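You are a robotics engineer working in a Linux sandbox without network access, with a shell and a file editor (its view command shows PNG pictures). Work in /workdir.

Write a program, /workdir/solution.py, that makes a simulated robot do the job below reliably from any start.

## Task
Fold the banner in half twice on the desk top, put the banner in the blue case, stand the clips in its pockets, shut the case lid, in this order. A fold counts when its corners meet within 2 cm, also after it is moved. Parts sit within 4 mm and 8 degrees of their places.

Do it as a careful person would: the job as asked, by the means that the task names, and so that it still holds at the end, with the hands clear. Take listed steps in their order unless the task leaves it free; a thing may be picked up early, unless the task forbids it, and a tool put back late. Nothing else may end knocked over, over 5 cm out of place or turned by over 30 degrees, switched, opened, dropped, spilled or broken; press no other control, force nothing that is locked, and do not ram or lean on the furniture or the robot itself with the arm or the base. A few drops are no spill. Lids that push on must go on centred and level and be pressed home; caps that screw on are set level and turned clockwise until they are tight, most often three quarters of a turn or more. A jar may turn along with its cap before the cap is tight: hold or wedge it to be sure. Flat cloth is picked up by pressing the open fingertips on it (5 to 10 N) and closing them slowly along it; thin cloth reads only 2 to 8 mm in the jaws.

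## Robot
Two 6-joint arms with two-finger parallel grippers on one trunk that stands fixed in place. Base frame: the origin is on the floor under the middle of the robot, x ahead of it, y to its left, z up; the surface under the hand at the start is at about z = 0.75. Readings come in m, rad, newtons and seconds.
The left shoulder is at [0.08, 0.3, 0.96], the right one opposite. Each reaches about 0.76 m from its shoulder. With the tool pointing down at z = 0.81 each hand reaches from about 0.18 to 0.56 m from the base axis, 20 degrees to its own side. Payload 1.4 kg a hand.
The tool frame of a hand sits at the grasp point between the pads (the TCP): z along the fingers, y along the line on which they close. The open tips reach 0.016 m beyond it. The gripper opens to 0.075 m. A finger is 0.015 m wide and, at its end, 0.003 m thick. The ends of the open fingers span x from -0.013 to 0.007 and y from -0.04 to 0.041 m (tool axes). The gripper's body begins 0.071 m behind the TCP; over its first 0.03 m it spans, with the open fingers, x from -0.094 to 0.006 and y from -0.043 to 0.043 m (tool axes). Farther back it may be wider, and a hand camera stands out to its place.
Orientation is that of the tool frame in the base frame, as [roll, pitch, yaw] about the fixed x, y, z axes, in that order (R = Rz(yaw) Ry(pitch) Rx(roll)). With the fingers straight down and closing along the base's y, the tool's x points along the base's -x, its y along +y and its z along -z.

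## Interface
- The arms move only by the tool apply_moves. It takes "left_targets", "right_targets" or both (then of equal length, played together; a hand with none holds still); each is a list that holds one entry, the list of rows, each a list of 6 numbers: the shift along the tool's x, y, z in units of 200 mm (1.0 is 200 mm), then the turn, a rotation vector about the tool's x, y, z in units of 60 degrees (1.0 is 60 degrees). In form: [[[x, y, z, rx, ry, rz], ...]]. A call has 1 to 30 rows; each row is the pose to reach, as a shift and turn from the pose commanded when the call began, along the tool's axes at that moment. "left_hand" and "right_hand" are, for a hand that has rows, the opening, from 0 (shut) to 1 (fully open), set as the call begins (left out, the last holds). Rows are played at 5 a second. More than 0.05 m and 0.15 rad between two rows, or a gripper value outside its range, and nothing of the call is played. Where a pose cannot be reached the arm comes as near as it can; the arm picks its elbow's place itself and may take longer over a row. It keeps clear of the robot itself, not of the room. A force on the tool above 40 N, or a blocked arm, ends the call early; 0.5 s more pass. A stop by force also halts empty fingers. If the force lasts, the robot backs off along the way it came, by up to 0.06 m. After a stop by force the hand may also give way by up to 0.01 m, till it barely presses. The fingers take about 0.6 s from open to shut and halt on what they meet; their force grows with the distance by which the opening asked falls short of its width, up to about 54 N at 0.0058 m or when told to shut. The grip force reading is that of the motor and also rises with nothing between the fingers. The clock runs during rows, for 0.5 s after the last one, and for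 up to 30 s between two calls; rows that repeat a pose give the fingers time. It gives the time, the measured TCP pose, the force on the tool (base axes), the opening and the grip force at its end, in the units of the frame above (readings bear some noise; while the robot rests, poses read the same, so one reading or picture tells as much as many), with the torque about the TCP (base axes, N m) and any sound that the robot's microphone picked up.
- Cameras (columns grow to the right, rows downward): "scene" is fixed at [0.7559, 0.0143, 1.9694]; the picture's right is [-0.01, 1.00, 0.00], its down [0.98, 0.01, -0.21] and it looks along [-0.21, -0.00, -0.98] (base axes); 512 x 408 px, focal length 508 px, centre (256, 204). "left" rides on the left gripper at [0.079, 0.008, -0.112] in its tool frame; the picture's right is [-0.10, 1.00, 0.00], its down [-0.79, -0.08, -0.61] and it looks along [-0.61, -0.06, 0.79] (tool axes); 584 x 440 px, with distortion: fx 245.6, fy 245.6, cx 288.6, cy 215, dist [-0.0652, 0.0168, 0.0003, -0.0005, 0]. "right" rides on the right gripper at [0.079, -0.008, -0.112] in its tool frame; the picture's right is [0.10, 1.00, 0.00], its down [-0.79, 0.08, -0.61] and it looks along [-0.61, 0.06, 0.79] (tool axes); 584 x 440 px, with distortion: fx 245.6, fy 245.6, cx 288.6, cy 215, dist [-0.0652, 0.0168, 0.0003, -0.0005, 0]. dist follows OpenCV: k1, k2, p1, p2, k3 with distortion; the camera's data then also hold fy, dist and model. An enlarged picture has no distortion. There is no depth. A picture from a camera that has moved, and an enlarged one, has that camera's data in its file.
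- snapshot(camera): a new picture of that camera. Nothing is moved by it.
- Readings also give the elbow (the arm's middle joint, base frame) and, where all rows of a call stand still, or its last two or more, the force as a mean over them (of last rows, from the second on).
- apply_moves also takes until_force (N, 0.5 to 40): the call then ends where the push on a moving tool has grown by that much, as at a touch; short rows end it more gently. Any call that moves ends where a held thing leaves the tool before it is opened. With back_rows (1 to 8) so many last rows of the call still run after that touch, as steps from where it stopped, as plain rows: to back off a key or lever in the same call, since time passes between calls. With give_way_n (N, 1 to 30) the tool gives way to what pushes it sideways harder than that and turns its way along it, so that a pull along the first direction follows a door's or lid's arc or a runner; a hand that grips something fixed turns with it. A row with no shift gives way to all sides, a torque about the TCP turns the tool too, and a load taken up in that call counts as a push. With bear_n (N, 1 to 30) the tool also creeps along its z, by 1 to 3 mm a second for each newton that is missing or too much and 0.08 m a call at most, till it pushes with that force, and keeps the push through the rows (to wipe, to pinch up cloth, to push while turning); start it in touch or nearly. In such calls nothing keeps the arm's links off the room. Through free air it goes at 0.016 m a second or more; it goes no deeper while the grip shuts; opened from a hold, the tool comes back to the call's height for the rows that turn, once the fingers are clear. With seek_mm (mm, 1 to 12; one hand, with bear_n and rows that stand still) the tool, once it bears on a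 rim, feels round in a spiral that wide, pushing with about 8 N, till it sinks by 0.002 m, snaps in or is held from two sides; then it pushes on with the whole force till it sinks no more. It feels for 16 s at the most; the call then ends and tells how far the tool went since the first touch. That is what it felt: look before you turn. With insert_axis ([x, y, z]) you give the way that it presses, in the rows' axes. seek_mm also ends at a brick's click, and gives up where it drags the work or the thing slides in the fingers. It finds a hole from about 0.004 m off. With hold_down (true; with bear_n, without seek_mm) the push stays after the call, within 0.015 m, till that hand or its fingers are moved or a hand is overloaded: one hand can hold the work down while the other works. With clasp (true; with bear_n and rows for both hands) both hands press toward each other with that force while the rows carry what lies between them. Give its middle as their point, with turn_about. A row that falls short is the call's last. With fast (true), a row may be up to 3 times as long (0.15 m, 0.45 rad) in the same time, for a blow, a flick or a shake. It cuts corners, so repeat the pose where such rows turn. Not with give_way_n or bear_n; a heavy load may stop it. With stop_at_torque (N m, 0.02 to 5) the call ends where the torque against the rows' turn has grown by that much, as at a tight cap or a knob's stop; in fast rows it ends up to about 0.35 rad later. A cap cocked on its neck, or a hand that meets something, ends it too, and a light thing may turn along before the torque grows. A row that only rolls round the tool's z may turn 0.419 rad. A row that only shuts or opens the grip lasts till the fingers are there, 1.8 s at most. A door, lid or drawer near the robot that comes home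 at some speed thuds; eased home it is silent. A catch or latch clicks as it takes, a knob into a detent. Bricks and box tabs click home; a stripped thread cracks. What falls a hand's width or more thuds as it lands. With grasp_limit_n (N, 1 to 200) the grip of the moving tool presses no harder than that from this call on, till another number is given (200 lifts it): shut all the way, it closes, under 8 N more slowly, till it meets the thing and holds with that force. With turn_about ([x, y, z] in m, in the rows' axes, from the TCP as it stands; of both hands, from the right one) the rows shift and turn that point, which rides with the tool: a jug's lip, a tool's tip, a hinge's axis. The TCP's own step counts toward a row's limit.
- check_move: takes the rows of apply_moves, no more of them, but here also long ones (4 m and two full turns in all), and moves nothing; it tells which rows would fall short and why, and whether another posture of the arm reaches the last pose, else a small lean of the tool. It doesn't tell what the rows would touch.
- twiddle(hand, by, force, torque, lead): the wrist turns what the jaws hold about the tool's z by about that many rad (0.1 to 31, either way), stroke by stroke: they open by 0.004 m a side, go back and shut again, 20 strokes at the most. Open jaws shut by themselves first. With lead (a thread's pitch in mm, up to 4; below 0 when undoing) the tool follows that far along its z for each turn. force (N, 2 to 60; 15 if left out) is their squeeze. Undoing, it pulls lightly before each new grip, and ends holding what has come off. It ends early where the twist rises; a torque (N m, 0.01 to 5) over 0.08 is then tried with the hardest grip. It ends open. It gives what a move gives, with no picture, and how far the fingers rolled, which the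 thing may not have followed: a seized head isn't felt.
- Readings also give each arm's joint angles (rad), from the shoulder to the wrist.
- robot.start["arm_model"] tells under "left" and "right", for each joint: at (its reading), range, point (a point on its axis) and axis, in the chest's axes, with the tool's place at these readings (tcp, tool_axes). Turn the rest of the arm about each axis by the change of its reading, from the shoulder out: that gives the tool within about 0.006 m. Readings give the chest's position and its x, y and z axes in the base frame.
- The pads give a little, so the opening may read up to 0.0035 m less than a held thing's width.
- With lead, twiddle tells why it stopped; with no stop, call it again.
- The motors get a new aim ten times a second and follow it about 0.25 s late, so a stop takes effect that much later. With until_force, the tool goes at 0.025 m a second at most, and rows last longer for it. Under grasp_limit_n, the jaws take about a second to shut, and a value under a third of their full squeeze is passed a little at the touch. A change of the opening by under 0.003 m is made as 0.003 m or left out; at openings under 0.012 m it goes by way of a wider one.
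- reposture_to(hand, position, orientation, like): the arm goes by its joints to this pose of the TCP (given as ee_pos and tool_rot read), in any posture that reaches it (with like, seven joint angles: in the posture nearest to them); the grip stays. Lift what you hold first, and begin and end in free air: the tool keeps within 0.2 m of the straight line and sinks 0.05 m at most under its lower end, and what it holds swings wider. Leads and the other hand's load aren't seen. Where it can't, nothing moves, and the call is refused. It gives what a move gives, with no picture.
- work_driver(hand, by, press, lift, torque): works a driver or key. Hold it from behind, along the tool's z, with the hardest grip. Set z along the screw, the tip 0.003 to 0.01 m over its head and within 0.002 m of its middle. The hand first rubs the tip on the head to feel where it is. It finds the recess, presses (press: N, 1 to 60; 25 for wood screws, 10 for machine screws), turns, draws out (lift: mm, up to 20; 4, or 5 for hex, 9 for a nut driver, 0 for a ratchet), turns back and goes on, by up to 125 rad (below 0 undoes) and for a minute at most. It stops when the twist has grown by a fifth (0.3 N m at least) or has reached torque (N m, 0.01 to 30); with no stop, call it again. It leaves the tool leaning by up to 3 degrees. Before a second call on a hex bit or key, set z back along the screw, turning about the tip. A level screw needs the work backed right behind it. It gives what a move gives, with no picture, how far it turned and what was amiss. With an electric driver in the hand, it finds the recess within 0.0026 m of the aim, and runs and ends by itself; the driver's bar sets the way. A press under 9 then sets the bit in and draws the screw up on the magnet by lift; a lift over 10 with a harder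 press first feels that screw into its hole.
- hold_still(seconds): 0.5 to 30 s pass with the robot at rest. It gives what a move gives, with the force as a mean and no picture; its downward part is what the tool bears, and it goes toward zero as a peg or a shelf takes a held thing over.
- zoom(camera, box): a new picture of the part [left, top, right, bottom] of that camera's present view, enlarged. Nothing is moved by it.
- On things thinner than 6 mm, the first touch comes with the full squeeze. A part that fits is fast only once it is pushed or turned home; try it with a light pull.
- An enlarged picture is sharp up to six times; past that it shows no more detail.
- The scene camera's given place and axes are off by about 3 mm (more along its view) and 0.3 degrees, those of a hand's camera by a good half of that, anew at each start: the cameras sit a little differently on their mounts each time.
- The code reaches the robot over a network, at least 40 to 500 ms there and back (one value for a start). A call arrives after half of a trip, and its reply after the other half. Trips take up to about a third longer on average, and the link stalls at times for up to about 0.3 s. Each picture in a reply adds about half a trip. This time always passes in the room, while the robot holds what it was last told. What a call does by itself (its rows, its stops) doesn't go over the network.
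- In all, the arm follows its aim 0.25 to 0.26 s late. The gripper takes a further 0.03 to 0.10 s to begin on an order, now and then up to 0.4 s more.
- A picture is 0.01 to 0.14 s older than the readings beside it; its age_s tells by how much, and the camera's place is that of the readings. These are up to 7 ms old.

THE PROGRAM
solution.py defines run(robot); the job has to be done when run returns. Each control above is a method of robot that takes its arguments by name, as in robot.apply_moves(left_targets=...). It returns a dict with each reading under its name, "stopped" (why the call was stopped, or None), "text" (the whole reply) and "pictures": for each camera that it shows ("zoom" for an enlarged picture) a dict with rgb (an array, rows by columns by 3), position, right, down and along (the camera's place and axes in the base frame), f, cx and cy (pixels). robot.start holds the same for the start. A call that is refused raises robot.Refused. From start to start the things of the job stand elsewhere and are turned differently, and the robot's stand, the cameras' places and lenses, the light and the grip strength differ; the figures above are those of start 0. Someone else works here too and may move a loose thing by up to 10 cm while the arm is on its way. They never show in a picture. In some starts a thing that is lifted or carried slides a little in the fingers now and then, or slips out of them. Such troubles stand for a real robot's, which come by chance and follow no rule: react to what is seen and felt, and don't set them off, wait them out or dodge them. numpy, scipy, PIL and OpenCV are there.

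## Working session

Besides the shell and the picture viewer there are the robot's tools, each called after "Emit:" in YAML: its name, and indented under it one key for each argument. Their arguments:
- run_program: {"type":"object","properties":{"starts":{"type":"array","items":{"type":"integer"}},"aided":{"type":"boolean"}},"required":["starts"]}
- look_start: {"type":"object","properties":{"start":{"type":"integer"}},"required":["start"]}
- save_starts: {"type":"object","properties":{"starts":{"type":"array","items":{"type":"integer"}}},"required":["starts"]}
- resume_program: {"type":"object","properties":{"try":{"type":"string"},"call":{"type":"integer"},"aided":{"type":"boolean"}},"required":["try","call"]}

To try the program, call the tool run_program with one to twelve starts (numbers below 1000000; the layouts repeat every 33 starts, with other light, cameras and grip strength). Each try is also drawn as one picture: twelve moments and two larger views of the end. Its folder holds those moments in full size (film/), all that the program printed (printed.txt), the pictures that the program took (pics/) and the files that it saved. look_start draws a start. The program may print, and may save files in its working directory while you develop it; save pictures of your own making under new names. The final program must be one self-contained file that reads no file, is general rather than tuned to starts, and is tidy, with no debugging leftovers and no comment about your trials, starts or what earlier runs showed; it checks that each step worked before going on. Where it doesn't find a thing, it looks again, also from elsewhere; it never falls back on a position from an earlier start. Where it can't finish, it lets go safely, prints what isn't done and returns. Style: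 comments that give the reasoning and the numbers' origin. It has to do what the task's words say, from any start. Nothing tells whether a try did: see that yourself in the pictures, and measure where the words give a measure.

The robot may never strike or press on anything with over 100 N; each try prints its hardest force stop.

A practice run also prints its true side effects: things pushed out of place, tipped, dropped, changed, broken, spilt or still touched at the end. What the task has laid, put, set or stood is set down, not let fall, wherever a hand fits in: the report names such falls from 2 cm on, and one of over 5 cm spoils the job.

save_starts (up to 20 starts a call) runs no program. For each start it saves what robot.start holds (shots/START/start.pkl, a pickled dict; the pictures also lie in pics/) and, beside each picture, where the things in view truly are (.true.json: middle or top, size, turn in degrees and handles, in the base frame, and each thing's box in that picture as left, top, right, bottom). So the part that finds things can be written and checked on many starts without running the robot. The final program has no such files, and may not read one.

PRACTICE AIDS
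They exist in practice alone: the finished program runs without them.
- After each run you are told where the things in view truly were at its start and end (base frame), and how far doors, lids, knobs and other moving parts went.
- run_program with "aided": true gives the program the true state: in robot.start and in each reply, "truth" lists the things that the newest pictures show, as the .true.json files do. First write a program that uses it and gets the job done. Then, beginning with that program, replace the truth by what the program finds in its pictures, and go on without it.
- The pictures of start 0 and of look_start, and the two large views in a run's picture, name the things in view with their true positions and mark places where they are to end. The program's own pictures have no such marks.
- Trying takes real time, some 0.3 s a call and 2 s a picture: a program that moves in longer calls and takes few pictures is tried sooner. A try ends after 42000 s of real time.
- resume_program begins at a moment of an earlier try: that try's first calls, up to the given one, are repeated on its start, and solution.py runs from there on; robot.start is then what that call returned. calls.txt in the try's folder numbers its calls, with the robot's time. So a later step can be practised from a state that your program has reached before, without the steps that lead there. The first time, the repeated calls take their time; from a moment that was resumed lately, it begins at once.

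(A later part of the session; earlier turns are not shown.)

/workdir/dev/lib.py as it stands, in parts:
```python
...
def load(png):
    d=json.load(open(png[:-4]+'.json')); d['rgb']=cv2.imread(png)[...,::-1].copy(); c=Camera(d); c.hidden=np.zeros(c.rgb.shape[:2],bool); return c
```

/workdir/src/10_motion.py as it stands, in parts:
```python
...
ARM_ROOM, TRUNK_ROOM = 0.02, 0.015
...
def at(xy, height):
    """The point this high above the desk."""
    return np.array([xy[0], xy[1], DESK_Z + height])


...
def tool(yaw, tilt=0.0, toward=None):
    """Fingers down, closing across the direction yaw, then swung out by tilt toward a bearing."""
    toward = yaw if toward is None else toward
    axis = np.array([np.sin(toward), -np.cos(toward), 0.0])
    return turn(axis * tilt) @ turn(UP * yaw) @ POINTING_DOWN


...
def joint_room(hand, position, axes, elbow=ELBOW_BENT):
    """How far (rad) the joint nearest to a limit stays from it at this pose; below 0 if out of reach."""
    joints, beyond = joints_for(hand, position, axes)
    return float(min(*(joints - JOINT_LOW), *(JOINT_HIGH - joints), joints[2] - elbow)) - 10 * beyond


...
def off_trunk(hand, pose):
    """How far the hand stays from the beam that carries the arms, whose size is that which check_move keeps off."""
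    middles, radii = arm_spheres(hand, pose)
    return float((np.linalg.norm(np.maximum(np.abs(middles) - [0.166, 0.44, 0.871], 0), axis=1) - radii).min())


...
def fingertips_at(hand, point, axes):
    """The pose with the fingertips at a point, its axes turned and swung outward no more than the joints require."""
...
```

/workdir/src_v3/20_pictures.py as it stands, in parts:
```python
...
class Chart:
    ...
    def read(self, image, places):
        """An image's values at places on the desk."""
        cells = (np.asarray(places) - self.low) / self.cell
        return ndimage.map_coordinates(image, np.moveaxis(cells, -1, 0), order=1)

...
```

```bash
cd /workdir; cat src/70_clips.py src/80_lid.py
```

```text
# ---------------------------------------------------------------------------------------------
# The clips
# ---------------------------------------------------------------------------------------------

CLIP_GRIP_HEIGHT = 0.016  # of the fingertips over the clip's foot: they stay above the pockets' frame
CLIP_HOVER = 0.045  # from here the hand camera sees all of the clip past the fingers
CLIP_PACE = 0.25  # a clip that slips out at this speed is too slow to topple
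# A pocket leaves 1.2 mm a side and the arm hits a place to about 2 mm, so the clip goes in leaning, one corner first.
# Across and along the pocket: the lean, how far from the far walls the corner enters, how far past them the hand aims.
POCKET_LEAN, POCKET_ENTRY, POCKET_OVER = np.array([0.2, 0.16]), 0.005, np.array([0.007, 0.01])
POCKET_PRESS = 0.003  # the hand aims this far under what the clip rides on


class Hold:
    """A way for a hand to hold a clip: the hand's yaw and tilt, and the clip's yaw against the hand's."""

    def __init__(self, hand, yaw, tilt, twist, opening):
        self.hand, self.yaw, self.tilt, self.twist, self.opening = hand, yaw, tilt, twist, opening
        self.high = 0.0  # how much higher than planned the fingers took it

    def pose(self, place, yaw, rise=0.0):
        """The hand's pose when the held clip stands at a place. Tilted fingers reach a little past its middle."""
        axes = tool(yaw, self.tilt)
        past, lower = (0.006 * self.tilt, 0.004) if self.tilt else (-0.003, 0.0)
        return at(place + past * heading(yaw), CLIP_GRIP_HEIGHT - lower + rise) - TIP * axes[:, 2], axes


class PocketView:
    """A pocket and the held clip as one picture shows both, so that the errors of arm and camera drop out.

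    The seat is the shift of the clip's foot from the TCP and its turn, in the tool's axes.
    """

    def __init__(self, floor, axes, seat):
        self.floor, self.axes, self.seat = floor, axes, seat

    def foot(self, pose):
        """Where the clip's foot is against the pocket's floor when the hand has this pose."""
        return (pose[0] + pose[1] @ self.seat[:3] - self.floor) @ self.axes

    def pose(self, yaw, shift, height, lean=(0, 0)):
        """The hand's pose with the clip's foot this far from the pocket's floor, and its top leaning that way."""
        axes = self.axes @ turn(np.append(across(lean), 0)) @ tool(yaw) @ turn(-self.seat[3:])
        return self.floor + self.axes @ np.append(shift, height) - axes @ self.seat[:3], axes


class ClipHands(Crew):
    """Picks clips up, moves them about the desk and stands them in the pockets."""

    def __init__(self, arms, eyes):
        super().__init__(arms, eyes)
        self.others, self.outline = [], np.zeros((0, 2))  # the clips and the banner that a hand has to keep off

    def survey(self, count):
        """The clips on the desk; if the scene camera shows fewer than so many, the hands' cameras look too."""
        self.park()
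        clips = self.eyes.clips()
        for camera in self.other_views() if len(clips) < count else ():
            clips += [new for new in self.eyes.clips(camera)
                      if new.match > 0.6 and all(norm(new.place - clip.place) > 0.035 for clip in clips)]
            if len(clips) >= count:
                break
        return clips

    def room(self, hand, pose, opening):
        """How far fingers, gripper and camera stay from the case and from what lies on the desk, taken as 35 mm high."""
        fingers = [[x, side * (opening / 2 + 0.006), 0.008, 0.007] for side in (-1, 1) for x in (-0.008, 0.003)]
        spheres = np.vstack([fingers, HAND_SPHERES[[0, 1, 2, 3, 8, 9]]])
        middles = pose[0] + spheres[:, :3] @ pose[1].T
        things = np.vstack([self.outline] + [other.solid().edges()[0][:, :2] for other in self.others])
        level = np.linalg.norm(middles[:, None, :2] - things, axis=-1).min(1, initial=1)
        gaps = np.hypot(level, np.maximum(middles[:, 2] - DESK_Z - 0.035, 0)) - spheres[:, 3]
        return min(gaps.min(), self.case.clearance(hand, pose), off_trunk(hand, pose))

    def hold_for(self, hand, clip, then=None):
        """The best way to take a clip, with which the hand can also stand it at the place then; None if there is none.

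        The right hand takes it as the pockets need it: upright and across its width.
        """
        out, best, least = outward(hand, clip.place), None, np.inf
        ways = product(range(4), (0, -0.25, 0.25, -0.5, 0.5), np.arange(0, 0.91, 0.1))
        for quarter, off, tilt in ways if hand == "left" else product((0, 2), [0], [0]):
            yaw = out + wrap(clip.yaw + quarter * np.pi / 2 + off - out)
            cost = 1.2 * (quarter % 2) + 4 * abs(off) + 2 * tilt + 0.3 * abs(yaw - out)
            if cost > least or abs(yaw - out) > MOST_TWIST:
                continue
            width = 2 * (CLIP_HALF[0] * abs(np.sin(yaw - clip.yaw)) + CLIP_HALF[1] * abs(np.cos(yaw - clip.yaw)))
            hold = Hold(hand, yaw, tilt, quarter * np.pi / 2, width + (0.01 if clip.foot > 0 else 0.018))
            poses = [hold.pose(clip.place, yaw)] + ([] if then is None else [hold.pose(then, outward(hand, then))])
            if min(joint_room(hand, *pose, elbow=0) for pose in poses) > 0.05:
                cost += 200 * max(0.0, 0.008 - self.room(hand, poses[0], hold.opening)) - 4 * min(joint_room(hand, *poses[0]) - 0.1, 0)
                if cost < least:
                    best, least = hold, cost
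        return best

    def sight(self, hand, clip):
        """The clip nearest to an expected one as the hand's camera shows it, or None."""
        camera = self.eyes.from_hand(hand)
        patches = [patch for patch in orange_patches(camera) if norm(patch[0] - clip.place) < 0.15]
        if not patches:
            return None
        seen = fit_clip(camera, *min(patches, key=lambda patch: norm(patch[0] - clip.place)), clip.foot, 0.005)
        log('sight', hand[0], mm(seen.place - clip.place), round(np.degrees(seen.yaw)), 'foot', mm(seen.foot), round(seen.match, 2))
        return seen if seen.match > 0.45 else None

    def pick(self, hand, clip, then=None):
        """Returns the hold, or None if the clip wasn't got. It may have been moved meanwhile, so the hand looks first."""
        arms = self.arms
        for _ in range(3):
            self.others = [other for other in self.others if norm(other.place - clip.place) > 0.022]
            hold = self.hold_for(hand, clip, then)
            if hold is None:
                return None
            self.travel({hand: within_reach(hand, hold.pose(clip.place, hold.yaw, CLIP_HOVER))}, {hand: hold.opening}, wait=1)
            seen = self.sight(hand, clip)
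            if seen is None:
                return None
            turned = wrap(seen.yaw - clip.yaw, np.pi)
            if norm(seen.place - clip.place) < 0.02 and abs(turned) < 0.25:
                break
            clip = Clip(*seen.place, seen.yaw, clip.foot)
        else:
            return None
        hold.yaw += turned
        arms.go(hand, within_reach(hand, hold.pose(seen.place, hold.yaw, seen.foot + 0.025)), speed=0.1, wait=1)
        lag = (arms.aim[hand][0] - arms.pose(hand)[0])[:2]
        arms.go(hand, hold.pose(seen.place + lag, hold.yaw, seen.foot), speed=0.06)
        log('pick', hand[0], mm(seen.place), 'yaw', round(np.degrees(hold.yaw)), 'tilt', round(hold.tilt, 1), 'twist', round(hold.twist, 1), 'off', mm(arms.pose(hand)[0] - hold.pose(seen.place, hold.yaw, seen.foot)[0]))
        arms.grip({hand: 0.0}, grasp_limit_n=30)
        hold.high = arms.pose(hand)[0][2] - hold.pose(seen.place, hold.yaw, seen.foot)[0][2]
        log('gap', arms.gap(hand))
        if self.has_clip(hand):
            return hold
        arms.grip({hand: hold.opening})
        return None

    def has_clip(self, hand):
        return 0.019 < self.arms.gap(hand) < 0.05

    def put(self, hold, place, yaw):
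        """Stand the held clip on the desk, with the hand at the given yaw. Returns whether it came along."""
        arms, hand = self.arms, hold.hand
        if self.travel({hand: within_reach(hand, hold.pose(place, yaw, 0.02))}, height=0.09, pace=CLIP_PACE):
            arms.grip({hand: 0.0})
        if not self.has_clip(hand):
            return False
        # Aiming a little into the desk, the soft arm makes sure that the clip stands before the fingers open.
        arms.go(hand, within_reach(hand, hold.pose(place, yaw, 0.012)), hold.pose(place, yaw, hold.high - 0.005), speed=[0.15, 0.05])
        log('put', hand[0], mm(place), 'off', mm(arms.pose(hand)[0] - hold.pose(place, yaw, hold.high)[0]), arms.state[hand + '_force'])
        arms.grip({hand: hold.opening})
        arms.go(hand, within_reach(hand, hold.pose(place, yaw, 0.04)), speed=0.12)
        return True

    def clear_lane(self):
        """Move the clips that stand where the banner has to be spread into a row at the desk top's left end."""
        side, moved = self.eyes.first_case.place[1], False
        for _ in range(8):
            clips = self.survey(len(POCKET_YS))
            self.outline = self.eyes.banner().line[::5]
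            inside = [clip for clip in clips if clip.place[1] < side + 0.72
                      and (clip.place[0] < self.edge + 0.4 or np.linalg.norm(self.outline - clip.place, axis=1).min(initial=1) < 0.05)]
            if not inside:
                break
            clip = max(inside, key=lambda clip: clip.place[1] - clip.place[0])
            self.others = [other for other in clips if other is not clip]
            spots = [np.array([self.edge + x, side + y]) for y in (0.785, 0.86) for x in np.arange(0.045, 0.34, 0.01)]
            spot = next(spot for spot in spots if all(norm(spot - other.place) > 0.068 for other in self.others))
            hold = self.pick("left", clip, spot)
            if hold:
                self.put(hold, spot, outward("left", spot))
            moved = True
        self.outline = self.outline[:0]
        return moved

    def set_out(self, hold):
        """Stand the held clip where the right hand can take it upright. Returns it, or None if it was lost."""
        best, least = None, np.inf
        for x, y in product(np.arange(0.05, 0.3, 0.02), np.arange(0.21, 0.6, 0.02)):
            place = np.array([self.edge + x, self.case.place[1] + y])
            cost = max(norm(place - ARM_ROOT["right"]) - 0.42, 0) * 20 + norm(place - ARM_ROOT[hold.hand])
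            if cost < least and all(norm(place - other.place) > 0.085 for other in self.others):
                # Its length is to point toward the right arm, as far as the hand's yaw allows.
                out = outward(hold.hand, place)
                yaw = out + np.clip(wrap(outward("right", place) + hold.twist - out, np.pi), hold.tilt - 1.3, 1.3 - hold.tilt)
                pose = hold.pose(place, yaw)
                if joint_room(hold.hand, *pose) > 0.1 and self.room(hold.hand, pose, hold.opening) > 0.01:
                    best, least = (place, yaw), cost
        return Clip(*best[0], best[1] - hold.twist) if self.put(hold, *best) else None

    def view_pocket(self, pocket, seat):
        """What the right hand's camera shows of a pocket and the held clip, or None."""
        camera, (point, axes) = self.eyes.from_hand("right"), self.arms.pose("right")
        case = self.eyes.case_from("right", camera)
        if case is None:
            return None
        screen = CASE_BODY.placed(*case).as_screen()
        seat, _, match = fit_edges(lambda v: (CLIP.placed(point + axes @ v[:3], axes @ turn(v[3:]) @ POINTING_DOWN) + screen, camera),
                                   seat, [0.003, 0.002, 0.002, 0.01, 0.04, 0.01], orangeness(camera.rgb), (14, 7, 4, 3), camera.hidden)
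        view = PocketView(case[0] + case[1] @ [POCKET_X, pocket, CASE_FLOOR], case[1], seat)
        log('  seat', (seat[:3] * 1000).round(1), np.degrees(seat[3:]).round(1), round(match, 2), 'off', mm(view.foot((point, axes))))
        dbg_pocket(self, pocket)
        return view if match > 0.35 else None

    def insert(self, hold, pocket, yaw):
        """Stand the clip that the right hand holds in a pocket; yaw is the hand's against the case. Returns whether it is in."""
        arms = self.arms
        seat = np.array([-0.003, 0, TIP + CLIP_GRIP_HEIGHT + hold.high, 0, 0, 0])
        above = self.case.point([POCKET_X, pocket, seat[2] + CASE_RIM + 0.012]), tool(self.case.yaw + yaw)
        if self.travel({"right": above}, height=0.095, wait=1, pace=CLIP_PACE):
            return False
        view = self.view_pocket(pocket, seat)
        # Leaning away from the case's near wall and toward its middle keeps the fingers off the walls.
        way, half = np.array([1.0, -np.sign(pocket)]), np.array(CLIP_HALF[::-1])
        lean, entry, over = POCKET_LEAN * way, -POCKET_ENTRY * way, POCKET_OVER * way
        # The foot's heights at which the low corner is on the floor, level with the frame, and the high edges rest on the frame.
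        down = half @ POCKET_LEAN
        level = down + FRAME_TOP - CASE_FLOOR
        deep, shallow = np.sort(level - (half + POCKET_HALF - POCKET_ENTRY) * POCKET_LEAN)
        # The low corner dips in; sliding on, it meets the pocket's two walls, and the high edges slip off the frame.
        steps = [(entry, shallow, lean), ([over[0], entry[1]], deep, lean), (over * [0.7, 1], deep - 0.002, lean),
                 (0.0012 * way, down, lean), (0 * way, 0, 0 * lean)]
        for attempt in range(4):
            if view is None:
                return False
            if attempt:
                arms.go("right", view.pose(yaw, [0, 0], level + 0.015), speed=0.06)
            arms.go("right", view.pose(yaw, entry, level + 0.012, lean), view.pose(yaw, entry, level + 0.005, lean), speed=0.04, wait=1)
            view = self.view_pocket(pocket, view.seat)
            if view is None:
                return False
            lag = arms.aim["right"][0] - arms.pose("right")[0]
            for shift, height, leaning in steps:
                point, axes = view.pose(yaw, shift, height - POCKET_PRESS, leaning)
                if arms.go("right", (point + lag, axes), speed=0.025):
                    break
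            log('  in', mm(view.foot(arms.pose("right"))), arms.state['right_force'])
            if self.has_clip("right") and view.foot(arms.pose("right"))[2] < 0.004:
                arms.grip({"right": 0.031})
                arms.go("right", raised(arms.aim["right"], 0.05), speed=0.08)
                dbg_seated(self, pocket)
                return True
        return False

    def stand_clips(self):
        """Each clip goes from the left hand over the desk to the right one, which alone reaches all pockets."""
        for _ in range(12):
            self.park()
            self.locate_case()
            filled, astray = self.eyes.clips_at_case()
            # The hand faces the way that its wrist turns most easily, and has the filled pockets behind it.
            side = 1 if outward("right", self.case.point([POCKET_X, 0, 0])) > self.case.yaw else -1
            empty = [pocket for pocket in POCKET_YS[::side] if pocket not in filled]
            if not empty:
                return
            self.others = astray or self.survey(len(empty))
            if not self.others:
                raise Trouble("a clip is not to be seen")
            clip = min(self.others, key=lambda clip: norm(clip.place - ARM_ROOT["right"]))
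            if not astray and norm(clip.place - ARM_ROOT["right"]) > 0.46:
                hold = self.pick("left", min(self.others, key=lambda clip: norm(clip.place - ARM_ROOT["left"])))
                clip = hold and self.set_out(hold)
                self.park()
            hold = clip and self.pick("right", clip)
            if hold and not self.insert(hold, empty[0], side * np.pi / 2) and self.has_clip("right"):
                self.set_out(hold)
        raise Trouble("not all clips would go into the pockets")
# ---------------------------------------------------------------------------------------------
# The lid
# ---------------------------------------------------------------------------------------------

TAB_GRIP = 0.273  # from the hinge; the fingertips, 12 mm past this, then miss the lid's edge as the tab swings round
MOST_PRESS = 36  # newtons, just under the arm's own force stop


class LidHand(Crew):
    """Takes the tab by its sides, so that it can pivot between the pads, and eases the lid down."""

    def on_tab(self, angle, shift, back=0.0):
        """The right hand's pose with the ends of its pads on the tab, drawn back along the fingers by so much."""
        tab = Case(*self.case.place, self.case.yaw, angle).on_lid(TAB_GRIP) + shift
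        for tilt in np.arange(0.7 * min(angle, 1.0), 1.5, 0.02):
            axes = tool(self.case.yaw, tilt)
            point = tab - axes @ [-0.003, 0, 0.004]
            if joint_room("right", point, axes) > 0.12:
                break
        return point - back * axes[:, 2], axes

    def tab_in(self, camera, angle):
        """The shift from its expected place at which a picture shows the tab's end, with the lid at this angle; or None."""
        case, near = Case(*self.case.place, self.case.yaw, angle), np.zeros(camera.rgb.shape[:2], np.uint8)
        corners = product((LID_LENGTH - 0.015, TAB_END + 0.03), (-2 * TAB_HALF, 2 * TAB_HALF))
        fill_hull(near, camera.pixels([case.on_lid(*corner) for corner in corners]))
        red, blue, _ = tints(camera.rgb)
        # Red over blue measures under 0.4 on the desk and, as it shines, 0.7 to 1.7 on the tab, which fills a sixth of this patch.
        near = (near > 0) & ~camera.hidden
        least = max(0.5, 0.7 * np.percentile(np.append((red - blue)[near], 0), 92))
        orange = cv2.morphologyEx((near & (red - blue > least)).astype(np.uint8), cv2.MORPH_OPEN, disc(1))
        if orange.sum() < 50:
            return None
        hinge = case.on_lid(0)
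        radial, sideways, normal = (case.on_lid(*step) - hinge for step in np.eye(3))
        rays = camera.rays(np.argwhere(orange)[:, ::-1])
        points = camera.position - hinge + rays * ((hinge - camera.position) @ normal / (rays @ normal))[:, None]
        sides, end = np.percentile(points @ sideways, [1, 99]), np.percentile(points @ radial, 98)
        log('tab', mm(sides), mm(end))
        return sides.mean() * sideways + (end - TAB_END) * radial if abs(np.ptp(sides) - 2 * TAB_HALF) < 0.012 else None

    def take_tab(self):
        """The open fingers leave 7 mm on each side of the tab, so the hand comes to rest and looks twice on its way in.

        Returns the tab's shift if the fingers have it, else None.
        """
        arms, lid, shift = self.arms, self.case.lid, np.zeros(3)
        self.travel({"right": self.on_tab(lid, shift, 0.07)}, {"right": FULL_GAP}, wait=3)
        for back in (0.035, 0.03):
            shift = self.tab_in(self.eyes.from_hand("right"), lid)
            if shift is None:
                return None
            arms.go("right", self.on_tab(lid, shift, back), speed=0.08, wait=1)
            arms.settle(["right"], 0.0015, 3)
        stopped = arms.go("right", self.on_tab(lid, shift), speed=0.05, wait=1)
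        dbg_lid(self, 'at tab', shift)
        if not stopped and norm(arms.pose("right")[0] - arms.aim["right"][0]) < 0.009:
            arms.grip({"right": 0.0}, grasp_limit_n=25)
        return shift if TAB_HALF < arms.gap("right") < 2 * TAB_HALF + 0.006 else None

    def lower(self):
        arms, shift = self.arms, self.take_tab()
        if shift is not None:
            path = [self.on_tab(share * self.case.lid + 0.04, share * shift) for share in np.linspace(1, 0, 19)[1:]]
            arms.go("right", *path, speed=[0.13] * 16 + [0.08] * 2)
            dbg_lid(self, 'down', shift)
        arms.grip({"right": FULL_GAP})
        point, axes = arms.aim["right"]
        arms.go("right", within_reach("right", (point - 0.05 * axes[:, 2], axes)), speed=0.12)

    def press(self, shift):
        """Press the lid home, within the case's outline so that the case doesn't tip. Returns whether it is home."""
        arms, clicks = self.arms, self.arms.clicks
        spot, axes = self.case.point([0.015 - CASE_HALF, 0, HINGE[2] + 0.002 + TIP]) + shift, tool(self.case.yaw)
        self.travel({"right": (spot + UP * 0.04, axes)}, {"right": 0.0}, wait=2)
        for depth in np.arange(0, 0.1, 0.008):
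            stopped = arms.go("right", (spot - UP * depth, axes), speed=0.03)
            log('lid press', mm(depth), mm(arms.pose("right")[0] - spot), arms.state['right_force'], arms.clicks)
            if stopped or arms.clicks > clicks or arms.state["right_force"][2] > MOST_PRESS - 5:
                break
        # Resting on its catch, the lid's edge stands 12 mm higher than when it is home.
        home = arms.clicks > clicks or arms.pose("right")[0][2] < spot[2] + 0.003
        arms.go("right", (spot + UP * 0.05, axes), speed=0.1)
        return home

    def lid_down(self):
        """The tab's shift if the lid is down, which it shows by lying before the case; else None."""
        self.park()
        shift = self.tab_in(self.eyes.scene(self.case.point(box_corners([-0.2, -0.15, 0], [0.15, 0.15, 0.05]))), 0.0)
        # With the lid up, the clips show next to that place.
        return shift if shift is not None and norm(shift) < 0.02 else None

    def shut_lid(self):
        for _ in range(5):
            clicks, shift = self.arms.clicks, self.lid_down()
            if shift is None:
                guesses = [Case(*self.case.place, self.case.yaw, np.radians(angle)) for angle in (85, 95, 105)]
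                if not self.eyes.check_case(*guesses):
                    self.locate_case()
                self.lower()
                shift = self.lid_down()
            if shift is not None:
                self.case.lid = 0.0
                if (self.arms.clicks > clicks or self.press(shift)) and self.lid_down() is not None:
                    return
        raise Trouble("the lid would not shut")
```

```bash
cd /workdir; cat dev/feas2.py dev/lib.py; cat src/27_models.py | sed -n 1,71p; grep -h "GATHERED\|FOLD\|STOW" runs/026_start*/log.txt | cut -c1-150
```

```text
import os,time
os.environ["OMP_NUM_THREADS"]=os.environ["OPENBLAS_NUM_THREADS"]="1"
exec(open('/workdir/dev/lib.py').read())
from types import SimpleNamespace as NS
def one(c):
    global log
    out=[]; log=lambda *x:out.append(' '.join(map(str,x)))
    case=Case(c[1],c[0],0); s=Stower(NS(),NS(case=case,first_case=case)); t=time.time()
    g=Grasp({h:tool(-0.3*SIDE[h]) for h in HANDS},{h:SIDE[h]*.125 for h in HANDS},DROPS[SHORT])
    lane,st=s.plan_lay(g); t1=time.time()
    p=s.plan_fold(lane.sides(.2,SHORT),LONG,1,np.arange(-1.6,-.3,.2),s.ease_of_second_fold); t2=time.time()
    def onward(lane):
        pinch=s.packet_pinch(Tip.side(lane.point(SHORT/4,-LONG/4),lane.left)); return pinching_cost(pinch and [pinch])
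    if p: s.plan_fold(strip_middle(p[1]),SHORT,2,np.arange(-.6,.61,.2),onward)
    return f"{c} cpu {t1-t:.0f} {t2-t1:.0f} {time.time()-t2:.0f}\n  "+'\n  '.join(out)
from multiprocessing import Pool
for r in Pool(2).map(one,[(-.515,.435),(-.465,.485),(-.315,.435),(-.265,.385),(-.265,.485),(-.215,.435),(-.215,.485),(-.165,.385),(-.165,.435),(-.115,.435)],1): print(r)
import glob,json,pickle,os,sys
exec(''.join(open(f).read() for f in sorted(glob.glob('/workdir/src/*.py')))+open('/workdir/dev/dbg.py').read())
np.set_printoptions(precision=4,suppress=True,linewidth=200)
def log(*x): print(*x)
def load(png):
    d=json.load(open(png[:-4]+'.json')); d['rgb']=cv2.imread(png)[...,::-1].copy(); c=Camera(d); c.hidden=np.zeros(c.rgb.shape[:2],bool); return c
# ---------------------------------------------------------------------------------------------
# The case and the clips
# ---------------------------------------------------------------------------------------------

# The case's own frame lies on the desk under its middle, with x toward the hinge.
# The sizes were measured by fitting these boxes to pictures from many sides.
CASE_HALF, CASE_INSIDE, CASE_RIM, CASE_FLOOR = 0.1277, 0.125, 0.044, 0.004
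FRAME_TOP, DIVIDER_X = 0.015, (-0.0675, -0.0625)
POCKET_X, POCKET_YS, POCKET_HALF = -0.0962, (-0.09, -0.03, 0.03, 0.09), (0.0137, 0.0212)
HINGE = np.array([0.131, 0.0, 0.046])
LID_OPEN, LID_LENGTH = np.radians(105), 0.258
TAB_END, TAB_HALF = 0.28, 0.03
CLIP_HALF, CLIP_HEIGHT, CLIP_WALL = (0.02, 0.0125), 0.03, 0.004


def case_body():
    """Floor, divider, walls, rounded corners and the grey frame. The pockets' edges show at the frame's top."""
    outer, inner, end, foot = CASE_HALF, CASE_INSIDE, 0.122, 0.004
    boxes = [([-inner, -inner, 0.003], [inner, inner, CASE_FLOOR], 1),
             ([DIVIDER_X[0], -inner, foot], [DIVIDER_X[1], inner, FRAME_TOP + 0.002], 1)]
    for near, far in ((-outer, -inner), (inner, outer)):
        boxes += [([near, -end, foot], [far, end, CASE_RIM], 1), ([-end, near, foot], [end, far, CASE_RIM], 1)]
    for x, y in product((-0.124, 0.124), repeat=2):
        boxes.append(([x - 0.0022, y - 0.0022, foot], [x + 0.0022, y + 0.0022, CASE_RIM], 1))
    front, back = POCKET_X - POCKET_HALF[0], POCKET_X + POCKET_HALF[0]
    for near, far in ((-inner, front), (back, DIVIDER_X[0])):
        boxes.append(([near, -inner, CASE_FLOOR], [far, inner, FRAME_TOP], 0))
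    cuts = [-inner] + [y + side * POCKET_HALF[1] for y in POCKET_YS for side in (-1, 1)] + [inner]
    boxes += [([front, cuts[k], CASE_FLOOR], [back, cuts[k + 1], FRAME_TOP], k % 2) for k in range(len(cuts) - 1)]
    return Solid.of(boxes, 0.007)


CASE_BODY = case_body()
# The lid as it lies when shut, seen from the hinge.
CASE_LID = Solid.of([([-LID_LENGTH, -0.1272, -0.002], [-0.001, 0.1272, 0.002], 1)], 0.007)


class Case:
    """Where the case stands and how far its lid is open."""

    def __init__(self, x, y, yaw, lid=LID_OPEN):
        self.place, self.yaw, self.lid = np.array([x, y]), yaw, lid

    def point(self, local):
        return at(self.place, 0) + np.asarray(local) @ yawed(self.yaw).T

    def local(self, points):
        return (np.asarray(points) - at(self.place, 0)) @ yawed(self.yaw)

    def solid(self):
        return (CASE_BODY + CASE_LID.placed(HINGE, turn([0, self.lid, 0]))).placed(at(self.place, 0), yawed(self.yaw))

    def on_lid(self, radius, y=0.0, above=0.0):
        """The point of the lid this far from the hinge."""
        return self.point(HINGE + turn([0, self.lid, 0]) @ [-radius, y, above])

    def clearance(self, hand, pose, walls=True):
        """How far the arm stays from the lid, and from the case's body."""
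        middles, radii = arm_spheres(hand, pose)
        local = self.local(middles)
        from_hinge = (local - HINGE) @ turn([0, self.lid, 0])
        beyond = [np.abs(from_hinge + [TAB_END / 2, 0, 0]) - [TAB_END / 2, CASE_HALF, 0.004]]
        if walls:
            beyond.append(np.abs(local) - [CASE_HALF, CASE_HALF, CASE_RIM])
        return float((np.linalg.norm(np.maximum(beyond, 0), axis=-1) - radii).min())


# A clip is a channel that is open upward and at its ends; its frame lies under its middle, x along it.
CLIP = Solid.of([([-CLIP_HALF[0], near, 0], [CLIP_HALF[0], far, top], 1) for near, far, top in (
    (-CLIP_HALF[1], CLIP_WALL - CLIP_HALF[1], CLIP_HEIGHT), (CLIP_HALF[1] - CLIP_WALL, CLIP_HALF[1], CLIP_HEIGHT),
    (CLIP_WALL - CLIP_HALF[1], CLIP_HALF[1] - CLIP_WALL, CLIP_WALL))], 0.003)
[416.2|2974] FOLD1 true 43 top-bottom l,r ['[-30,26,1]', '[-29,32,2]'] [[0,159,2],[6,-118,3],[34,-150,1],[29,133,1]]
[370.7|2863] FOLD1 true 53 top-bottom l,r ['[-3,-17,3]', '[50,2,18]'] [[-1,-139,1],[-4,119,4],[-1,137,1],[49,-137,19]]
[388.0|2969] GATHERED 0.02 [49,35]
[331.1|2322] FOLD1 true 52 top-bottom l,r ['[-29,43,0]', '[-7,46,0]'] [[0,163,1],[-5,-112,1],[2,-158,1],[30,120,1]]
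[344.7|2409] GATHERED 0.045 [49,35]
[246.0|1597] FOLD1 true 27 top-bottom l,r ['[-4,25,9]', '[-24,-5,6]'] [[9,155,10],[34,-139,2],[10,-144,8],[13,129,1]]
[265.6|1719] GATHERED 0.02 [40,46]
[299.6|2031] FOLD2 true 27 [[21,84,1],[6,75,3],[10,102,8],[25,93,9]]
[299.6|2033] STOW [486,-203] 209 0.18 0
[332.2|2387] STOWED x [-50,113] y [-105,91]
[332.2|2387] FOLD3 true 30 [[469,-394,5],[450,-404,7],[454,-376,16],[467,-386,15]]
[332.2|2387] STOW RESULT True
[263.8|1727] FOLD1 true 34 top-bottom l,r ['[12,32,4]', '[-15,-20,1]'] [[3,157,5],[25,-133,2],[10,-153,3],[-9,124,1]]
[280.2|1839] GATHERED 0.045 [51,55]
```

View /workdir/shots/13/pics/000_scene.png

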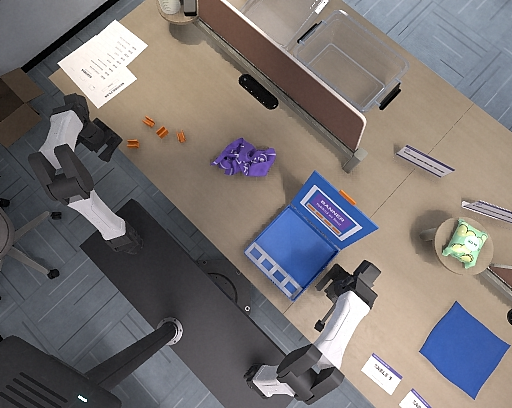

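```bash
cd /workdir; for d in runs/026_start*; do echo "${d#runs/026_} $(grep -h "ROUND\|  taut\|\] taut\|edge \[" $d/log.txt | sed -E 's/\[([0-9]+)\.[0-9]\|[0-9]+\] /\1 /; s/ lags.*//; s/ +taut \[/ /' | awk '{ if($2=="ROUND") printf "\n   @%s %s:",$1,$3; else if($2=="taut") printf " | %s",$3; else if ($2=="edge") printf " E"; else {gsub(/[\047\[\] ]/,"",$2); gsub(/[\047\[\] ]/,"",$3); split($2,a,","); split($3,b,","); m=99;k=0; for(i=1;i<=4;i++) if(a[i]+0<m){m=a[i]+0;k=i-1}; n=99;l=0; for(i=1;i<=4;i++) if(b[i]+0<n){n=b[i]+0;l=i-1}; printf " L%d:%d R%d:%d",k,m,l,n} }')"; done
```

```text
start0 
   @88 diagonal: | 480 L0:2 R2:1 | 259 L3:1 R2:1
   @223 diagonal: | 487 L0:3 R2:1 | 259 L3:1 R2:1 E
start1 
   @50 diagonal: | 485 L0:1 R2:3 | 228 L3:1 R2:3 E
   @147 edge: | 200 L0:3 R1:4
   @186 diagonal:
   @212 diagonal: | 476 L2:3 R0:2 | 233 L1:2 R0:2 E
start10 
   @94 diagonal: | 397 L2:10 R0:2 | 468 L2:1 R0:2 | 259 L1:1 R0:2 E
   @264 diagonal: | 463 L2:2 R0:2 | 231 L1:2 R0:2 E
start11 
   @69 diagonal: | 390 L0:4 R2:1 | 484 L0:2 R2:1 | 484 L0:2 R2:1 | 481 L0:2 R2:1 | 479 L0:2 R2:1 | 262 L3:0 R2:1
   @384 diagonal: | 475 L2:3 R0:3
start16 
   @58 diagonal: | 419 L0:4 R2:5 | 444 L0:3 R2:6 | 346 L1:2 R2:3 | 392 L0:8 R2:5 | 374 L0:6 R2:5
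   @313 diagonal: | 444 L0:2 R2:7 | 358 L1:3 R2:5
start2 
   @47 diagonal: | 473 L0:2 R2:3 | 476 L0:1 R2:3 | 374 L1:2 R2:3 | 411 L0:4 R2:3 | 234 L3:3 R2:3
   @333 diagonal: | 449 L2:5 R0:3
start22 
   @91 diagonal: | 465 L0:2 R2:3 | 394 L0:2 R2:3 | 233 L3:1 R2:3 E
start3 
   @201 diagonal: | 469 L0:3 R2:4 | 350 L1:4 R2:5 | 399 L1:12 R2:4 | 399 L0:9 R2:4
start4 
   @71 diagonal: | 410 L0:3 R2:4 | 344 L1:7 R2:3 | 393 L0:1 R2:2 | 336 L0:4 R2:3 | 342 L0:2 R2:3
   @321 diagonal: | 423 L1:1 R3:6 | 444 L1:1 R3:7
start5 
   @70 diagonal: | 481 L0:3 R2:1 | 259 L3:1 R2:1 E
start6 
   @67 diagonal: | 464 L0:2 R2:2
   @184 diagonal: | 450 L1:2 R3:3 | 474 L1:1 R3:3 | 437 L1:1 R3:3 | 351 L0:1 R3:3
start7 
   @76 diagonal: | 423 L0:3 R2:1 | 244 L3:1 R2:1 E
```

```bash
cd /workdir; cat > /tmp/r.py <<'E'
exec(open('/workdir/dev/lib.py').read())
for h in (0.15,0.22,0.3,0.36):
    row=[]
    for dy in (0,0.06,0.12,0.18):
        for x in np.arange(0.15,0.4,0.01):
            p=fingertips_at('left',at([x,0.3-dy],h),tool(-0.3))
            if joint_room('left',*p)>0.06 and off_trunk('left',p)>TRUNK_ROOM: row.append((round(x,2),round(float(np.arccos(-p[1][2,2])),1))); break
    print(h,[(float(a),b) for a,b in row])
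E
python3 /tmp/r.py; cat dev/mock.py | head -70
```

```text
0.15 [(0.15, 0.0), (0.15, 0.0), (0.15, 0.0), (0.15, 0.0)]
0.22 [(0.15, 0.3), (0.15, 0.1), (0.15, 0.0), (0.15, 0.0)]
0.3 [(0.17, 0.6), (0.15, 0.6), (0.15, 0.5), (0.15, 0.3)]
0.36 [(0.19, 0.8), (0.17, 0.8), (0.15, 0.8), (0.15, 0.6)]
"""kinematic mock: python3 dev/mock.py START  (runs solution.py)"""
import sys,os,pickle,json,time
os.environ["OMP_NUM_THREADS"]=os.environ["OPENBLAS_NUM_THREADS"]="1"
os.makedirs('/tmp/mock',exist_ok=True)
exec(open('/workdir/solution.py').read())
np.set_printoptions(precision=3,suppress=True,linewidth=200)
class Mock:
    class Refused(Exception): pass
    def __init__(s,n,clipsonly=False):
        s.start=pickle.load(open(f'/workdir/shots/{n}/start.pkl','rb'))
        T=json.load(open(f'/workdir/shots/{n}/pics/000_scene.true.json'))['things']; s.start['truth']=T
        l=[x for x in T if x['name']=='case lid'][0]; s.case=Case(l['pivot'][0]-.131,l['pivot'][1],0)
        s.clips=[[np.array([*x['centre'][:2],.75]),yawed(np.radians(x['yaw']))] for x in T if 'clip' in x['name']]
        s.cmd={h:(np.array(s.start[h+'_ee_pos']),Rotation.from_euler('xyz',s.start[h+'_tool_rot']).as_matrix()) for h in HANDS}
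        s.q={h:joints_for(h,*s.cmd[h])[0] for h in HANDS}; s.gap={h:.075 for h in HANDS}; s.held={}; s.t=0
        s.cam={}
        for h in HANDS:
            p=s.start['pictures'][h]; o,R=s.cmd[h]; s.cam[h]=(R.T@(np.array(p['position'])-o),[R.T@np.array(p[k]) for k in('right','down','along')])
        s.o=s.case.place+[-.175,0]; s.stage=0; s.minclear=1
        s.polys=[[(.12,.47),(.18,.48),(.25,.53),(.33,.5),(.33,.38),(.2,.4),(.17,.45)],[(.12,.24),(.17,.3),(.15,.5),(.07,.5),(.06,.32)],
                 [(.26,.2),(.26,.68),(.03,.53),(.08,.44),(.03,.36)],[(.04,.19),(.3,.22),(.3,.56),(.04,.59)],[(.04,.19),(.34,.19),(.34,.59),(.04,.59)],[(.04,.19),(.19,.19),(.19,.59),(.04,.59)],[(.04,.19),(.19,.19),(.19,.39),(.04,.39)],[(.13,-.1),(.28,-.1),(.28,.1),(.13,.1)]]
    def lp(s,P): return np.array([s.lane.point(*p) for p in P])
    def stripes(s):
        return {3:[[(.026,-.15),(.034,-.15),(.034,.15),(.026,.15)]],4:[[(.026,-.15),(.034,-.15),(.034,.15),(.026,.15)]],5:[[(0,.074),(.15,.074),(.15,.066),(0,.066)]]}.get(s.stage,[])
    def poly(s):
        if s.stage==0: return np.array(s.polys[0])+s.o
        if s.stage==1: return pose_for(s.holder,s.q[s.holder])[0][:2]+SIDE[s.holder]*np.array([(0,-.36),(.06,-.26),(.04,-.12),(-.04,-.12),(-.06,-.26)])
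        if s.stage==2: return s.lp([(.24,-.25),(.24,.25),(0,.07),(.05,0),(0,-.07)])
        if s.stage==3: return s.lp([(0,-.15),(.33,-.15),(.33,.15),(0,.15)])
        if s.stage==4: return s.lp([(0,-.15),(.2,-.15),(.2,.15),(0,.15)])
        if s.stage==5: return s.lp([(0,-.1),(.15,-.1),(.15,.1),(0,.1)])
        return np.array([(.131,-.1),(.281,-.1),(.281,.1),(.131,.1)])+s.o
    def state(s):
        r=dict(time=round(s.t,1),stopped=None,text='',pictures={})
        for h in HANDS:
            p,R=pose_for(h,s.q[h]); r.update({h+'_ee_pos':p.tolist(),h+'_tool_rot':Rotation.from_matrix(R).as_euler('xyz').tolist(),h+'_finger_gap':s.gap[h],h+'_force':[0,0,0],h+'_joint angles':[0]*7,h+'_elbow':arm_spheres(h,(p,R))[0][0].tolist()})
        return r
    def reposture_to(s,hand,position,orientation,like=None):
        s.cmd[hand]=(np.array(position),Rotation.from_euler('xyz',orientation).as_matrix()); s.q[hand]=joints_for(hand,*s.cmd[hand])[0]; s.t+=1; return s.state()
    def hold_still(s,seconds): s.t+=seconds; return s.state()
    def apply_moves(s,**k):
        n=0
        for h in HANDS:
            p,R=pose_for(h,s.q[h])
            if h+'_hand' in k and k[h+'_hand']*.075>0.001 and h not in s.held: s.gap[h]=k[h+'_hand']*.075
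            if h+'_hand' in k:
                assert h+'_targets' in k
                g=k[h+'_hand']*.075
                if g==0 and s.gap[h]>0.001 and h not in s.held:
                    near=[c for c in s.clips if norm(c[0]+[0,0,.025]-p)<.03]
                    if near: c=near[0]; s.held[h]=(c,R.T@(c[0]-p),R.T@c[1]); s.gap[h]=.024
                    elif p[2]<.79: s.held[h]='cloth'; s.gap[h]=.002; s.stage+= s.stage in(0,5)
                    elif norm(p-s.case.on_lid(.27))<.02: s.held[h]='lid'; s.gap[h]=.06
                    else: s.gap[h]=0
                elif g>0:
                    s.held.pop(h,None)
                    s.gap[h]=g
            if h+'_targets' in k:
                rows=np.array(k[h+'_targets'][0]); assert 1<=len(rows)<=30 and n in(0,len(rows)); n=len(rows); o,A=s.cmd[h]; last=(o,A)
                for r in rows:
                    pose=(o+A@r[:3]*.2,A@turn(r[3:]*np.pi/3))
                    if stride(last,pose)>(.15 if k.get('fast') else .05): raise s.Refused('row too long')
                    last=pose; q=joints_for(h,*pose)[0]; s.q[h]=np.clip(s.q[h],q-JOINT_DRAG/.8,q+JOINT_DRAG/.8); now=pose_for(h,s.q[h])
                    if s.held.get(h)=='lid': v=s.case.local(now[0])-HINGE; s.case.lid=np.arctan2(v[2],-v[0]); s.case.lid*=s.case.lid>.15
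                    c=s.case.clearance(h,now,False)
                    if c<0.01 and s.held.get(h)!='lid' and s.case.lid>1: log('MOCK near lid',h,round(c,3),now[0].round(3))
                    low=arm_spheres(h,now); z=(low[0][:,2]-low[1])[[5,6,7,8,9,14,15]].min()
                    if z<.757: log('MOCK low',h,round(z,3))
                    bb=np.linalg.norm(np.maximum(np.abs(low[0]-[0,0,.45])-[.163,.44,.4],0),axis=1)-low[1]
                    if bb.min()<0.005: log('MOCK beam',h,round(bb.min(),3),bb.argmin())
```

```bash
cd /workdir; cp -r src src_v4; python3 - <<'E'
import json,numpy as np
for n in range(33):
    d=json.load(open(f'shots/{n}/pics/000_scene.json')); print(n,np.round(d['position'],2).tolist(),round(d['f']),end=' | ')
E
echo; sed -n 70,140p dev/mock.py; cat src/20_pictures.py | sed -n 1,109p
```

```text
0 [0.76, 0.01, 1.97] 508 | 1 [0.81, 0.03, 1.94] 491 | 2 [0.43, 0.41, 1.98] 399 | 3 [0.42, -0.41, 1.92] 391 | 4 [0.56, -0.32, 2.35] 434 | 5 [0.12, -0.29, 1.94] 466 | 6 [0.81, 0.09, 1.94] 468 | 7 [0.44, 0.44, 1.92] 403 | 8 [0.17, 0.11, 2.33] 540 | 9 [0.31, 0.01, 2.01] 341 | 10 [0.6, 0.16, 2.01] 439 | 11 [0.51, 0.06, 2.01] 474 | 12 [0.47, 0.08, 2.01] 395 | 13 [0.29, -0.07, 1.94] 308 | 14 [0.22, 0.16, 2.01] 378 | 15 [0.39, 0.54, 1.94] 357 | 16 [0.5, -0.29, 2.01] 368 | 17 [0.35, -0.26, 2.03] 353 | 18 [0.81, 0.22, 1.92] 456 | 19 [0.18, 0.31, 2.31] 495 | 20 [0.1, -0.14, 1.93] 385 | 21 [0.36, 0.32, 2.32] 527 | 22 [0.75, 0.31, 1.96] 417 | 23 [0.5, 0.13, 2.01] 377 | 24 [0.63, 0.37, 2.32] 490 | 25 [0.33, 0.01, 2.02] 480 | 26 [0.31, 0.25, 1.99] 266 | 27 [0.43, 0.38, 1.99] 343 | 28 [0.71, 0.09, 1.97] 438 | 29 [0.09, -0.26, 1.93] 446 | 30 [0.19, 0.11, 2.0] 434 | 31 [0.68, 0.18, 2.0] 427 | 32 [0.16, 0.02, 1.99] 495 | 
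                    if bb.min()<0.005: log('MOCK beam',h,round(bb.min(),3),bb.argmin())
                s.cmd[h]=last
                if isinstance(s.held.get(h),tuple): c,dp,dR=s.held[h]; p,R=pose_for(h,s.q[h]); c[0],c[1]=p+R@dp,R@dR; c[0][2]=max(c[0][2],.754 if norm(p[:2]-s.case.place)<.16 else .75)
        a,b=(arm_spheres(h,pose_for(h,s.q[h])) for h in HANDS); d=(np.linalg.norm(a[0][:,None]-b[0],axis=-1)-a[1][:,None]-b[1]).min()
        if d<0.01: log('MOCK arms near',round(d,3))
        s.t+=.2*n+.7; return s.state()
    def render(s,pic,shape):
        pic=dict(pic,rgb=np.zeros(shape+(3,),np.uint8)); c=Camera(pic)
        px=np.stack(np.meshgrid(np.arange(shape[1]),np.arange(shape[0])),-1).reshape(-1,2); rays=c.rays(px)
        rgb=np.tile([150.,135,110],(len(px),1)); depth=np.full(len(px),np.inf)
        cs=s.case.solid()
        if s.stage>=6: k=np.flatnonzero((cs.paints==1)&(abs(cs.halves[:,1]-POCKET_HALF[1])<1e-4)); cs.middles[k,2]-=.0075
        parts=[(cs,[(150,150,160),(50,95,190)])]+[(CLIP.placed(*k),[0,(210,110,45)]) for k in s.clips]
        parts.append((Solid.of([([-.28,-.025,-.002],[-.258,.025,.002],1)],.01).placed(s.case.point(HINGE),turn([0,s.case.lid,0])),[0,(210,110,45)]))
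        for so,col in parts:
            P=c.pixels(so.edges()[0]); m=((px>P.min(0)-9)&(px<P.max(0)+9)).all(1); i=np.flatnonzero(m)
            if len(i)==0: continue
            pa,d=so.trace(c.position,rays[i]); hit=d<depth[i]
            for v in (0,1): rgb[i[hit&(pa==v)]]=col[v]
            depth[i[hit]]=d[hit]
        m=np.zeros(shape,np.uint8); P=s.poly(); P=np.vstack([np.linspace(a,b,9) for a,b in zip(P,np.roll(P,-1,0))]); cv2.fillPoly(m,[(c.pixels([at(p,.003) for p in P])*8).round().astype(np.int32)],1,shift=3)
        rgb[(m.ravel()>0)&((depth==np.inf)|(s.stage>=6))]=(85,50,140)
        for P in s.stripes():
            m=np.zeros(shape,np.uint8); P=s.lp(P); P=np.vstack([np.linspace(a,b,9) for a,b in zip(P,np.roll(P,-1,0))]); cv2.fillPoly(m,[(c.pixels([at(p,.003) for p in P])*8).round().astype(np.int32)],1,shift=3)
            rgb[(m.ravel()>0)&(depth==np.inf)]=(170,160,190)
        pic['rgb']=cv2.GaussianBlur(rgb.reshape(shape+(3,)),(0,0),.7).astype(np.uint8); return pic
    def reply(s,k,pic):
        s.t+=.2; P=s.poly()
        return dict(time=round(s.t,1),pictures={k:pic},stopped=None,text='',truth=[dict(name='banner',own_corners=[at(p,0).round(3).tolist() for p in (P[[0,0,3,3]] if s.stage==4 else P[[0]*4] if s.stage>=5 else P[:4])],lies_open=0,top_z=0)]+[dict(name='clip',centre=c[0].round(4).tolist(),yaw=round(np.degrees(bearing(c[1][:,0]))),tilt=0) for c in s.clips])
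    def snapshot(s,camera):
        pic=dict(s.start['pictures'][camera])
        if camera!='scene':
            p,R=pose_for(camera,s.q[camera]); o,ax=s.cam[camera]; pic.update(position=p+R@o,right=R@ax[0],down=R@ax[1],along=R@ax[2])
        return s.reply(camera,s.render(pic,pic['rgb'].shape[:2]))
    def zoom(s,camera,box):
        p=dict(s.start['pictures']['scene']); k=min(512/(box[2]-box[0]),408/(box[3]-box[1]))
        p['f']*=k; p['cx']=(p['cx']-box[0])*k; p['cy']=(p['cy']-box[1])*k
        if 'fy' in p: p['fy']*=k
        return s.reply('zoom',s.render(p,(int(k*(box[3]-box[1])),int(k*(box[2]-box[0])))))
_sp=ClothHands.span; ClothHands.span=lambda s:min(_sp(s),(0.35 if M.tails<2 else 0.452) if M.stage<2 else 0.255)
_ly=Spreader.lay; _hg=Folder.drape; _tt=Spreader.take_tail
def ly(s,grasp):
    r=_ly(s,grasp)
    if r: M.lane=r; M.stage+=1; log('MOCK stage',M.stage,'lane',mm(M.lane.origin-M.o),round(M.lane.slant,2))
    return r
def hg(s,pinches,length,lane,*k):
    r=_hg(s,pinches,length,lane,*k)
    if M.stage>=3: M.lane=lane; M.stage+=1; log('MOCK stage',M.stage,'lane',mm(M.lane.origin-M.o),round(M.lane.slant,2))
    return r
def tt(s,h): M.holder=h; M.tails+=1; return _tt(s,h)
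Spreader.lay=ly; Folder.drape=hg; Spreader.take_tail=tt; Mock.tails=0; Mock.holder='left'
n=int(sys.argv[1]); os.makedirs(f'/tmp/mock/{n}',exist_ok=True); os.chdir(f'/tmp/mock/{n}'); os.system('rm -f log.txt view*')
M=Mock(n); M.stage=int(sys.argv[2]) if len(sys.argv)>2 else 0
cv2.setNumThreads(1)
if os.environ.get('EAR'):
    _tn=truth_now
    def truth_now(s):
        C=_tn(s)
        if M.stage==2: C=np.array([at(s._l.point(*p),0) for p in((0,-.15),(.025,.125),(.3,.1),(.3,-.1))]) if hasattr(s,'_l') else C
        return C
    _pl=Spreader.plan_lay
    def pl(s,g): r=_pl(s,g); s._l=r[0]; return r
    Spreader.plan_lay=pl
if os.environ.get('CLOTH'): ClipHands.stand_clips=ClipHands.clear_lane=LidHand.shut_lid=lambda s:None
run(M); print(open('log.txt').read() if os.path.exists('log.txt') else '')
# ---------------------------------------------------------------------------------------------
# Pictures
# ---------------------------------------------------------------------------------------------


class Camera:
    """A picture together with the place that it was taken from."""

    def __init__(self, picture):
        self.rgb = np.asarray(picture["rgb"])
        self.position = np.array(picture["position"], float)
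        self.axes = np.array([picture["right"], picture["down"], picture["along"]], float).T
        self.focal = np.array([picture["f"], picture.get("fy", picture["f"])], float)
        # The given centre counts from the picture's corner, the pixel indices from a pixel's middle.
        self.centre = np.array([picture["cx"], picture["cy"]], float) - 0.5
        self.lens = np.array(picture.get("dist", np.zeros(5)), float)

    def moved(self, change, pivot):
        """This camera shifted by change[:3] and turned about the pivot by change[3:]."""
        camera, spin = copy(self), turn(change[3:])
        camera.position, camera.axes = pivot + spin @ (self.position - pivot) + change[:3], spin @ self.axes
        return camera

    def pixels(self, points):
        local = (np.asarray(points) - self.position) @ self.axes
        depth = np.maximum(local[..., 2], 1e-3)
        x, y = np.clip(local[..., 0] / depth, -3, 3), np.clip(local[..., 1] / depth, -3, 3)
        k1, k2, p1, p2, k3 = self.lens
        r2 = x * x + y * y
        radial = 1 + r2 * (k1 + r2 * (k2 + r2 * k3))
        bent = np.stack([x * radial + 2 * p1 * x * y + p2 * (r2 + 2 * x * x),
                         y * radial + p1 * (r2 + 2 * y * y) + 2 * p2 * x * y], -1)
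        return bent * self.focal + self.centre

    def rays(self, pixels):
        flat = ((np.asarray(pixels, float) - self.centre) / self.focal).reshape(-1, 1, 2)
        straight = cv2.undistortPoints(flat, np.eye(3), self.lens).reshape(-1, 2)
        return np.column_stack([straight, np.ones(len(straight))]) @ self.axes.T

    def on_plane(self, pixels, height):
        rays = self.rays(pixels)
        reach = (DESK_Z + height - self.position[2]) / np.minimum(rays[:, 2], -1e-3)
        return (self.position + rays * reach[:, None])[:, :2]

    def sample(self, image, points, outside=0):
        """The values of an image of this camera where the points (an array of rows and columns) show."""
        where = self.pixels(points).astype(np.float32)
        return cv2.remap(image, where[..., 0], where[..., 1], cv2.INTER_LINEAR, borderValue=(outside,) * 4)


def tints(rgb):
    """Logarithmic red-to-green and blue-to-green ratios, which shadows leave alone, and the brightness."""
    logs = np.log(cv2.GaussianBlur(rgb.astype(np.float32), (0, 0), 0.6) + 6)
    return logs[..., 0] - logs[..., 1], logs[..., 2] - logs[..., 1], logs.mean(-1)


def purpleness(rgb):
    """About 0.55 on the banner's ground, 0.15 on its print and near 0 on desk, robot, case and clips."""
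    red, blue, _ = tints(rgb)
    return np.where(blue > -0.05, 0.55 * blue + 0.83 * red, np.minimum(0.55 * blue + 0.83 * red, 0)).astype(np.float32)


def blueness(rgb):
    """1 on the case, about a half on the banner and 0 on the desk, grey things and clips."""
    red, blue, _ = tints(rgb)
    return np.clip((blue - red - 0.1) / 0.7, 0, 1)


def orangeness(rgb):
    """1 on the clips and 0 on the desk, whose red tints were measured as over 0.4 and under 0.19; 0 on the banner."""
    red, blue, _ = tints(rgb)
    return np.clip((red - 0.14) / 0.3, 0, 1) * np.clip((0.05 - blue) / 0.25, 0, 1)


def disc(radius):
    return cv2.getStructuringElement(cv2.MORPH_ELLIPSE, (2 * radius + 1, 2 * radius + 1))


def covered(rgb):
    """The pixels of banner and clips, and those next to them."""
    return cv2.dilate(((purpleness(rgb) > 0.3) | (orangeness(rgb) > 0.5)).astype(np.uint8), disc(3)) > 0


def fill_hull(mask, pixels):
    cv2.fillConvexPoly(mask, cv2.convexHull(np.clip(pixels, -4000, 4000).round().astype(np.int32)), 1)


def box_corners(low, high):
    return np.array(list(product(*zip(low, high))))


class Chart:
    """A level rectangle over the desk as a grid of cells: rows run along x, columns along y."""

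    def __init__(self, low, high, height=0.0, cell=0.001):
        self.low, self.cell = np.array(low, float), cell
        x, y = (np.arange(low[k], high[k], cell) for k in (0, 1))
        self.points = np.stack([*np.meshgrid(x, y, indexing="ij"), np.full((len(x), len(y)), DESK_Z + height)], -1)

    def read(self, image, places):
        """An image's values at places on the desk."""
        cells = (np.asarray(places) - self.low) / self.cell
        return ndimage.map_coordinates(image, np.moveaxis(cells, -1, 0), order=1)

    def outline(self, mask):
        """The longest outline in a mask, counterclockwise on the desk."""
        contours, _ = cv2.findContours(mask.astype(np.uint8), cv2.RETR_EXTERNAL, cv2.CHAIN_APPROX_NONE)
        line = self.low + max(contours, key=len)[:, 0, ::-1] * self.cell
        return line if cv2.contourArea(line.astype(np.float32), True) > 0 else line[::-1]
```

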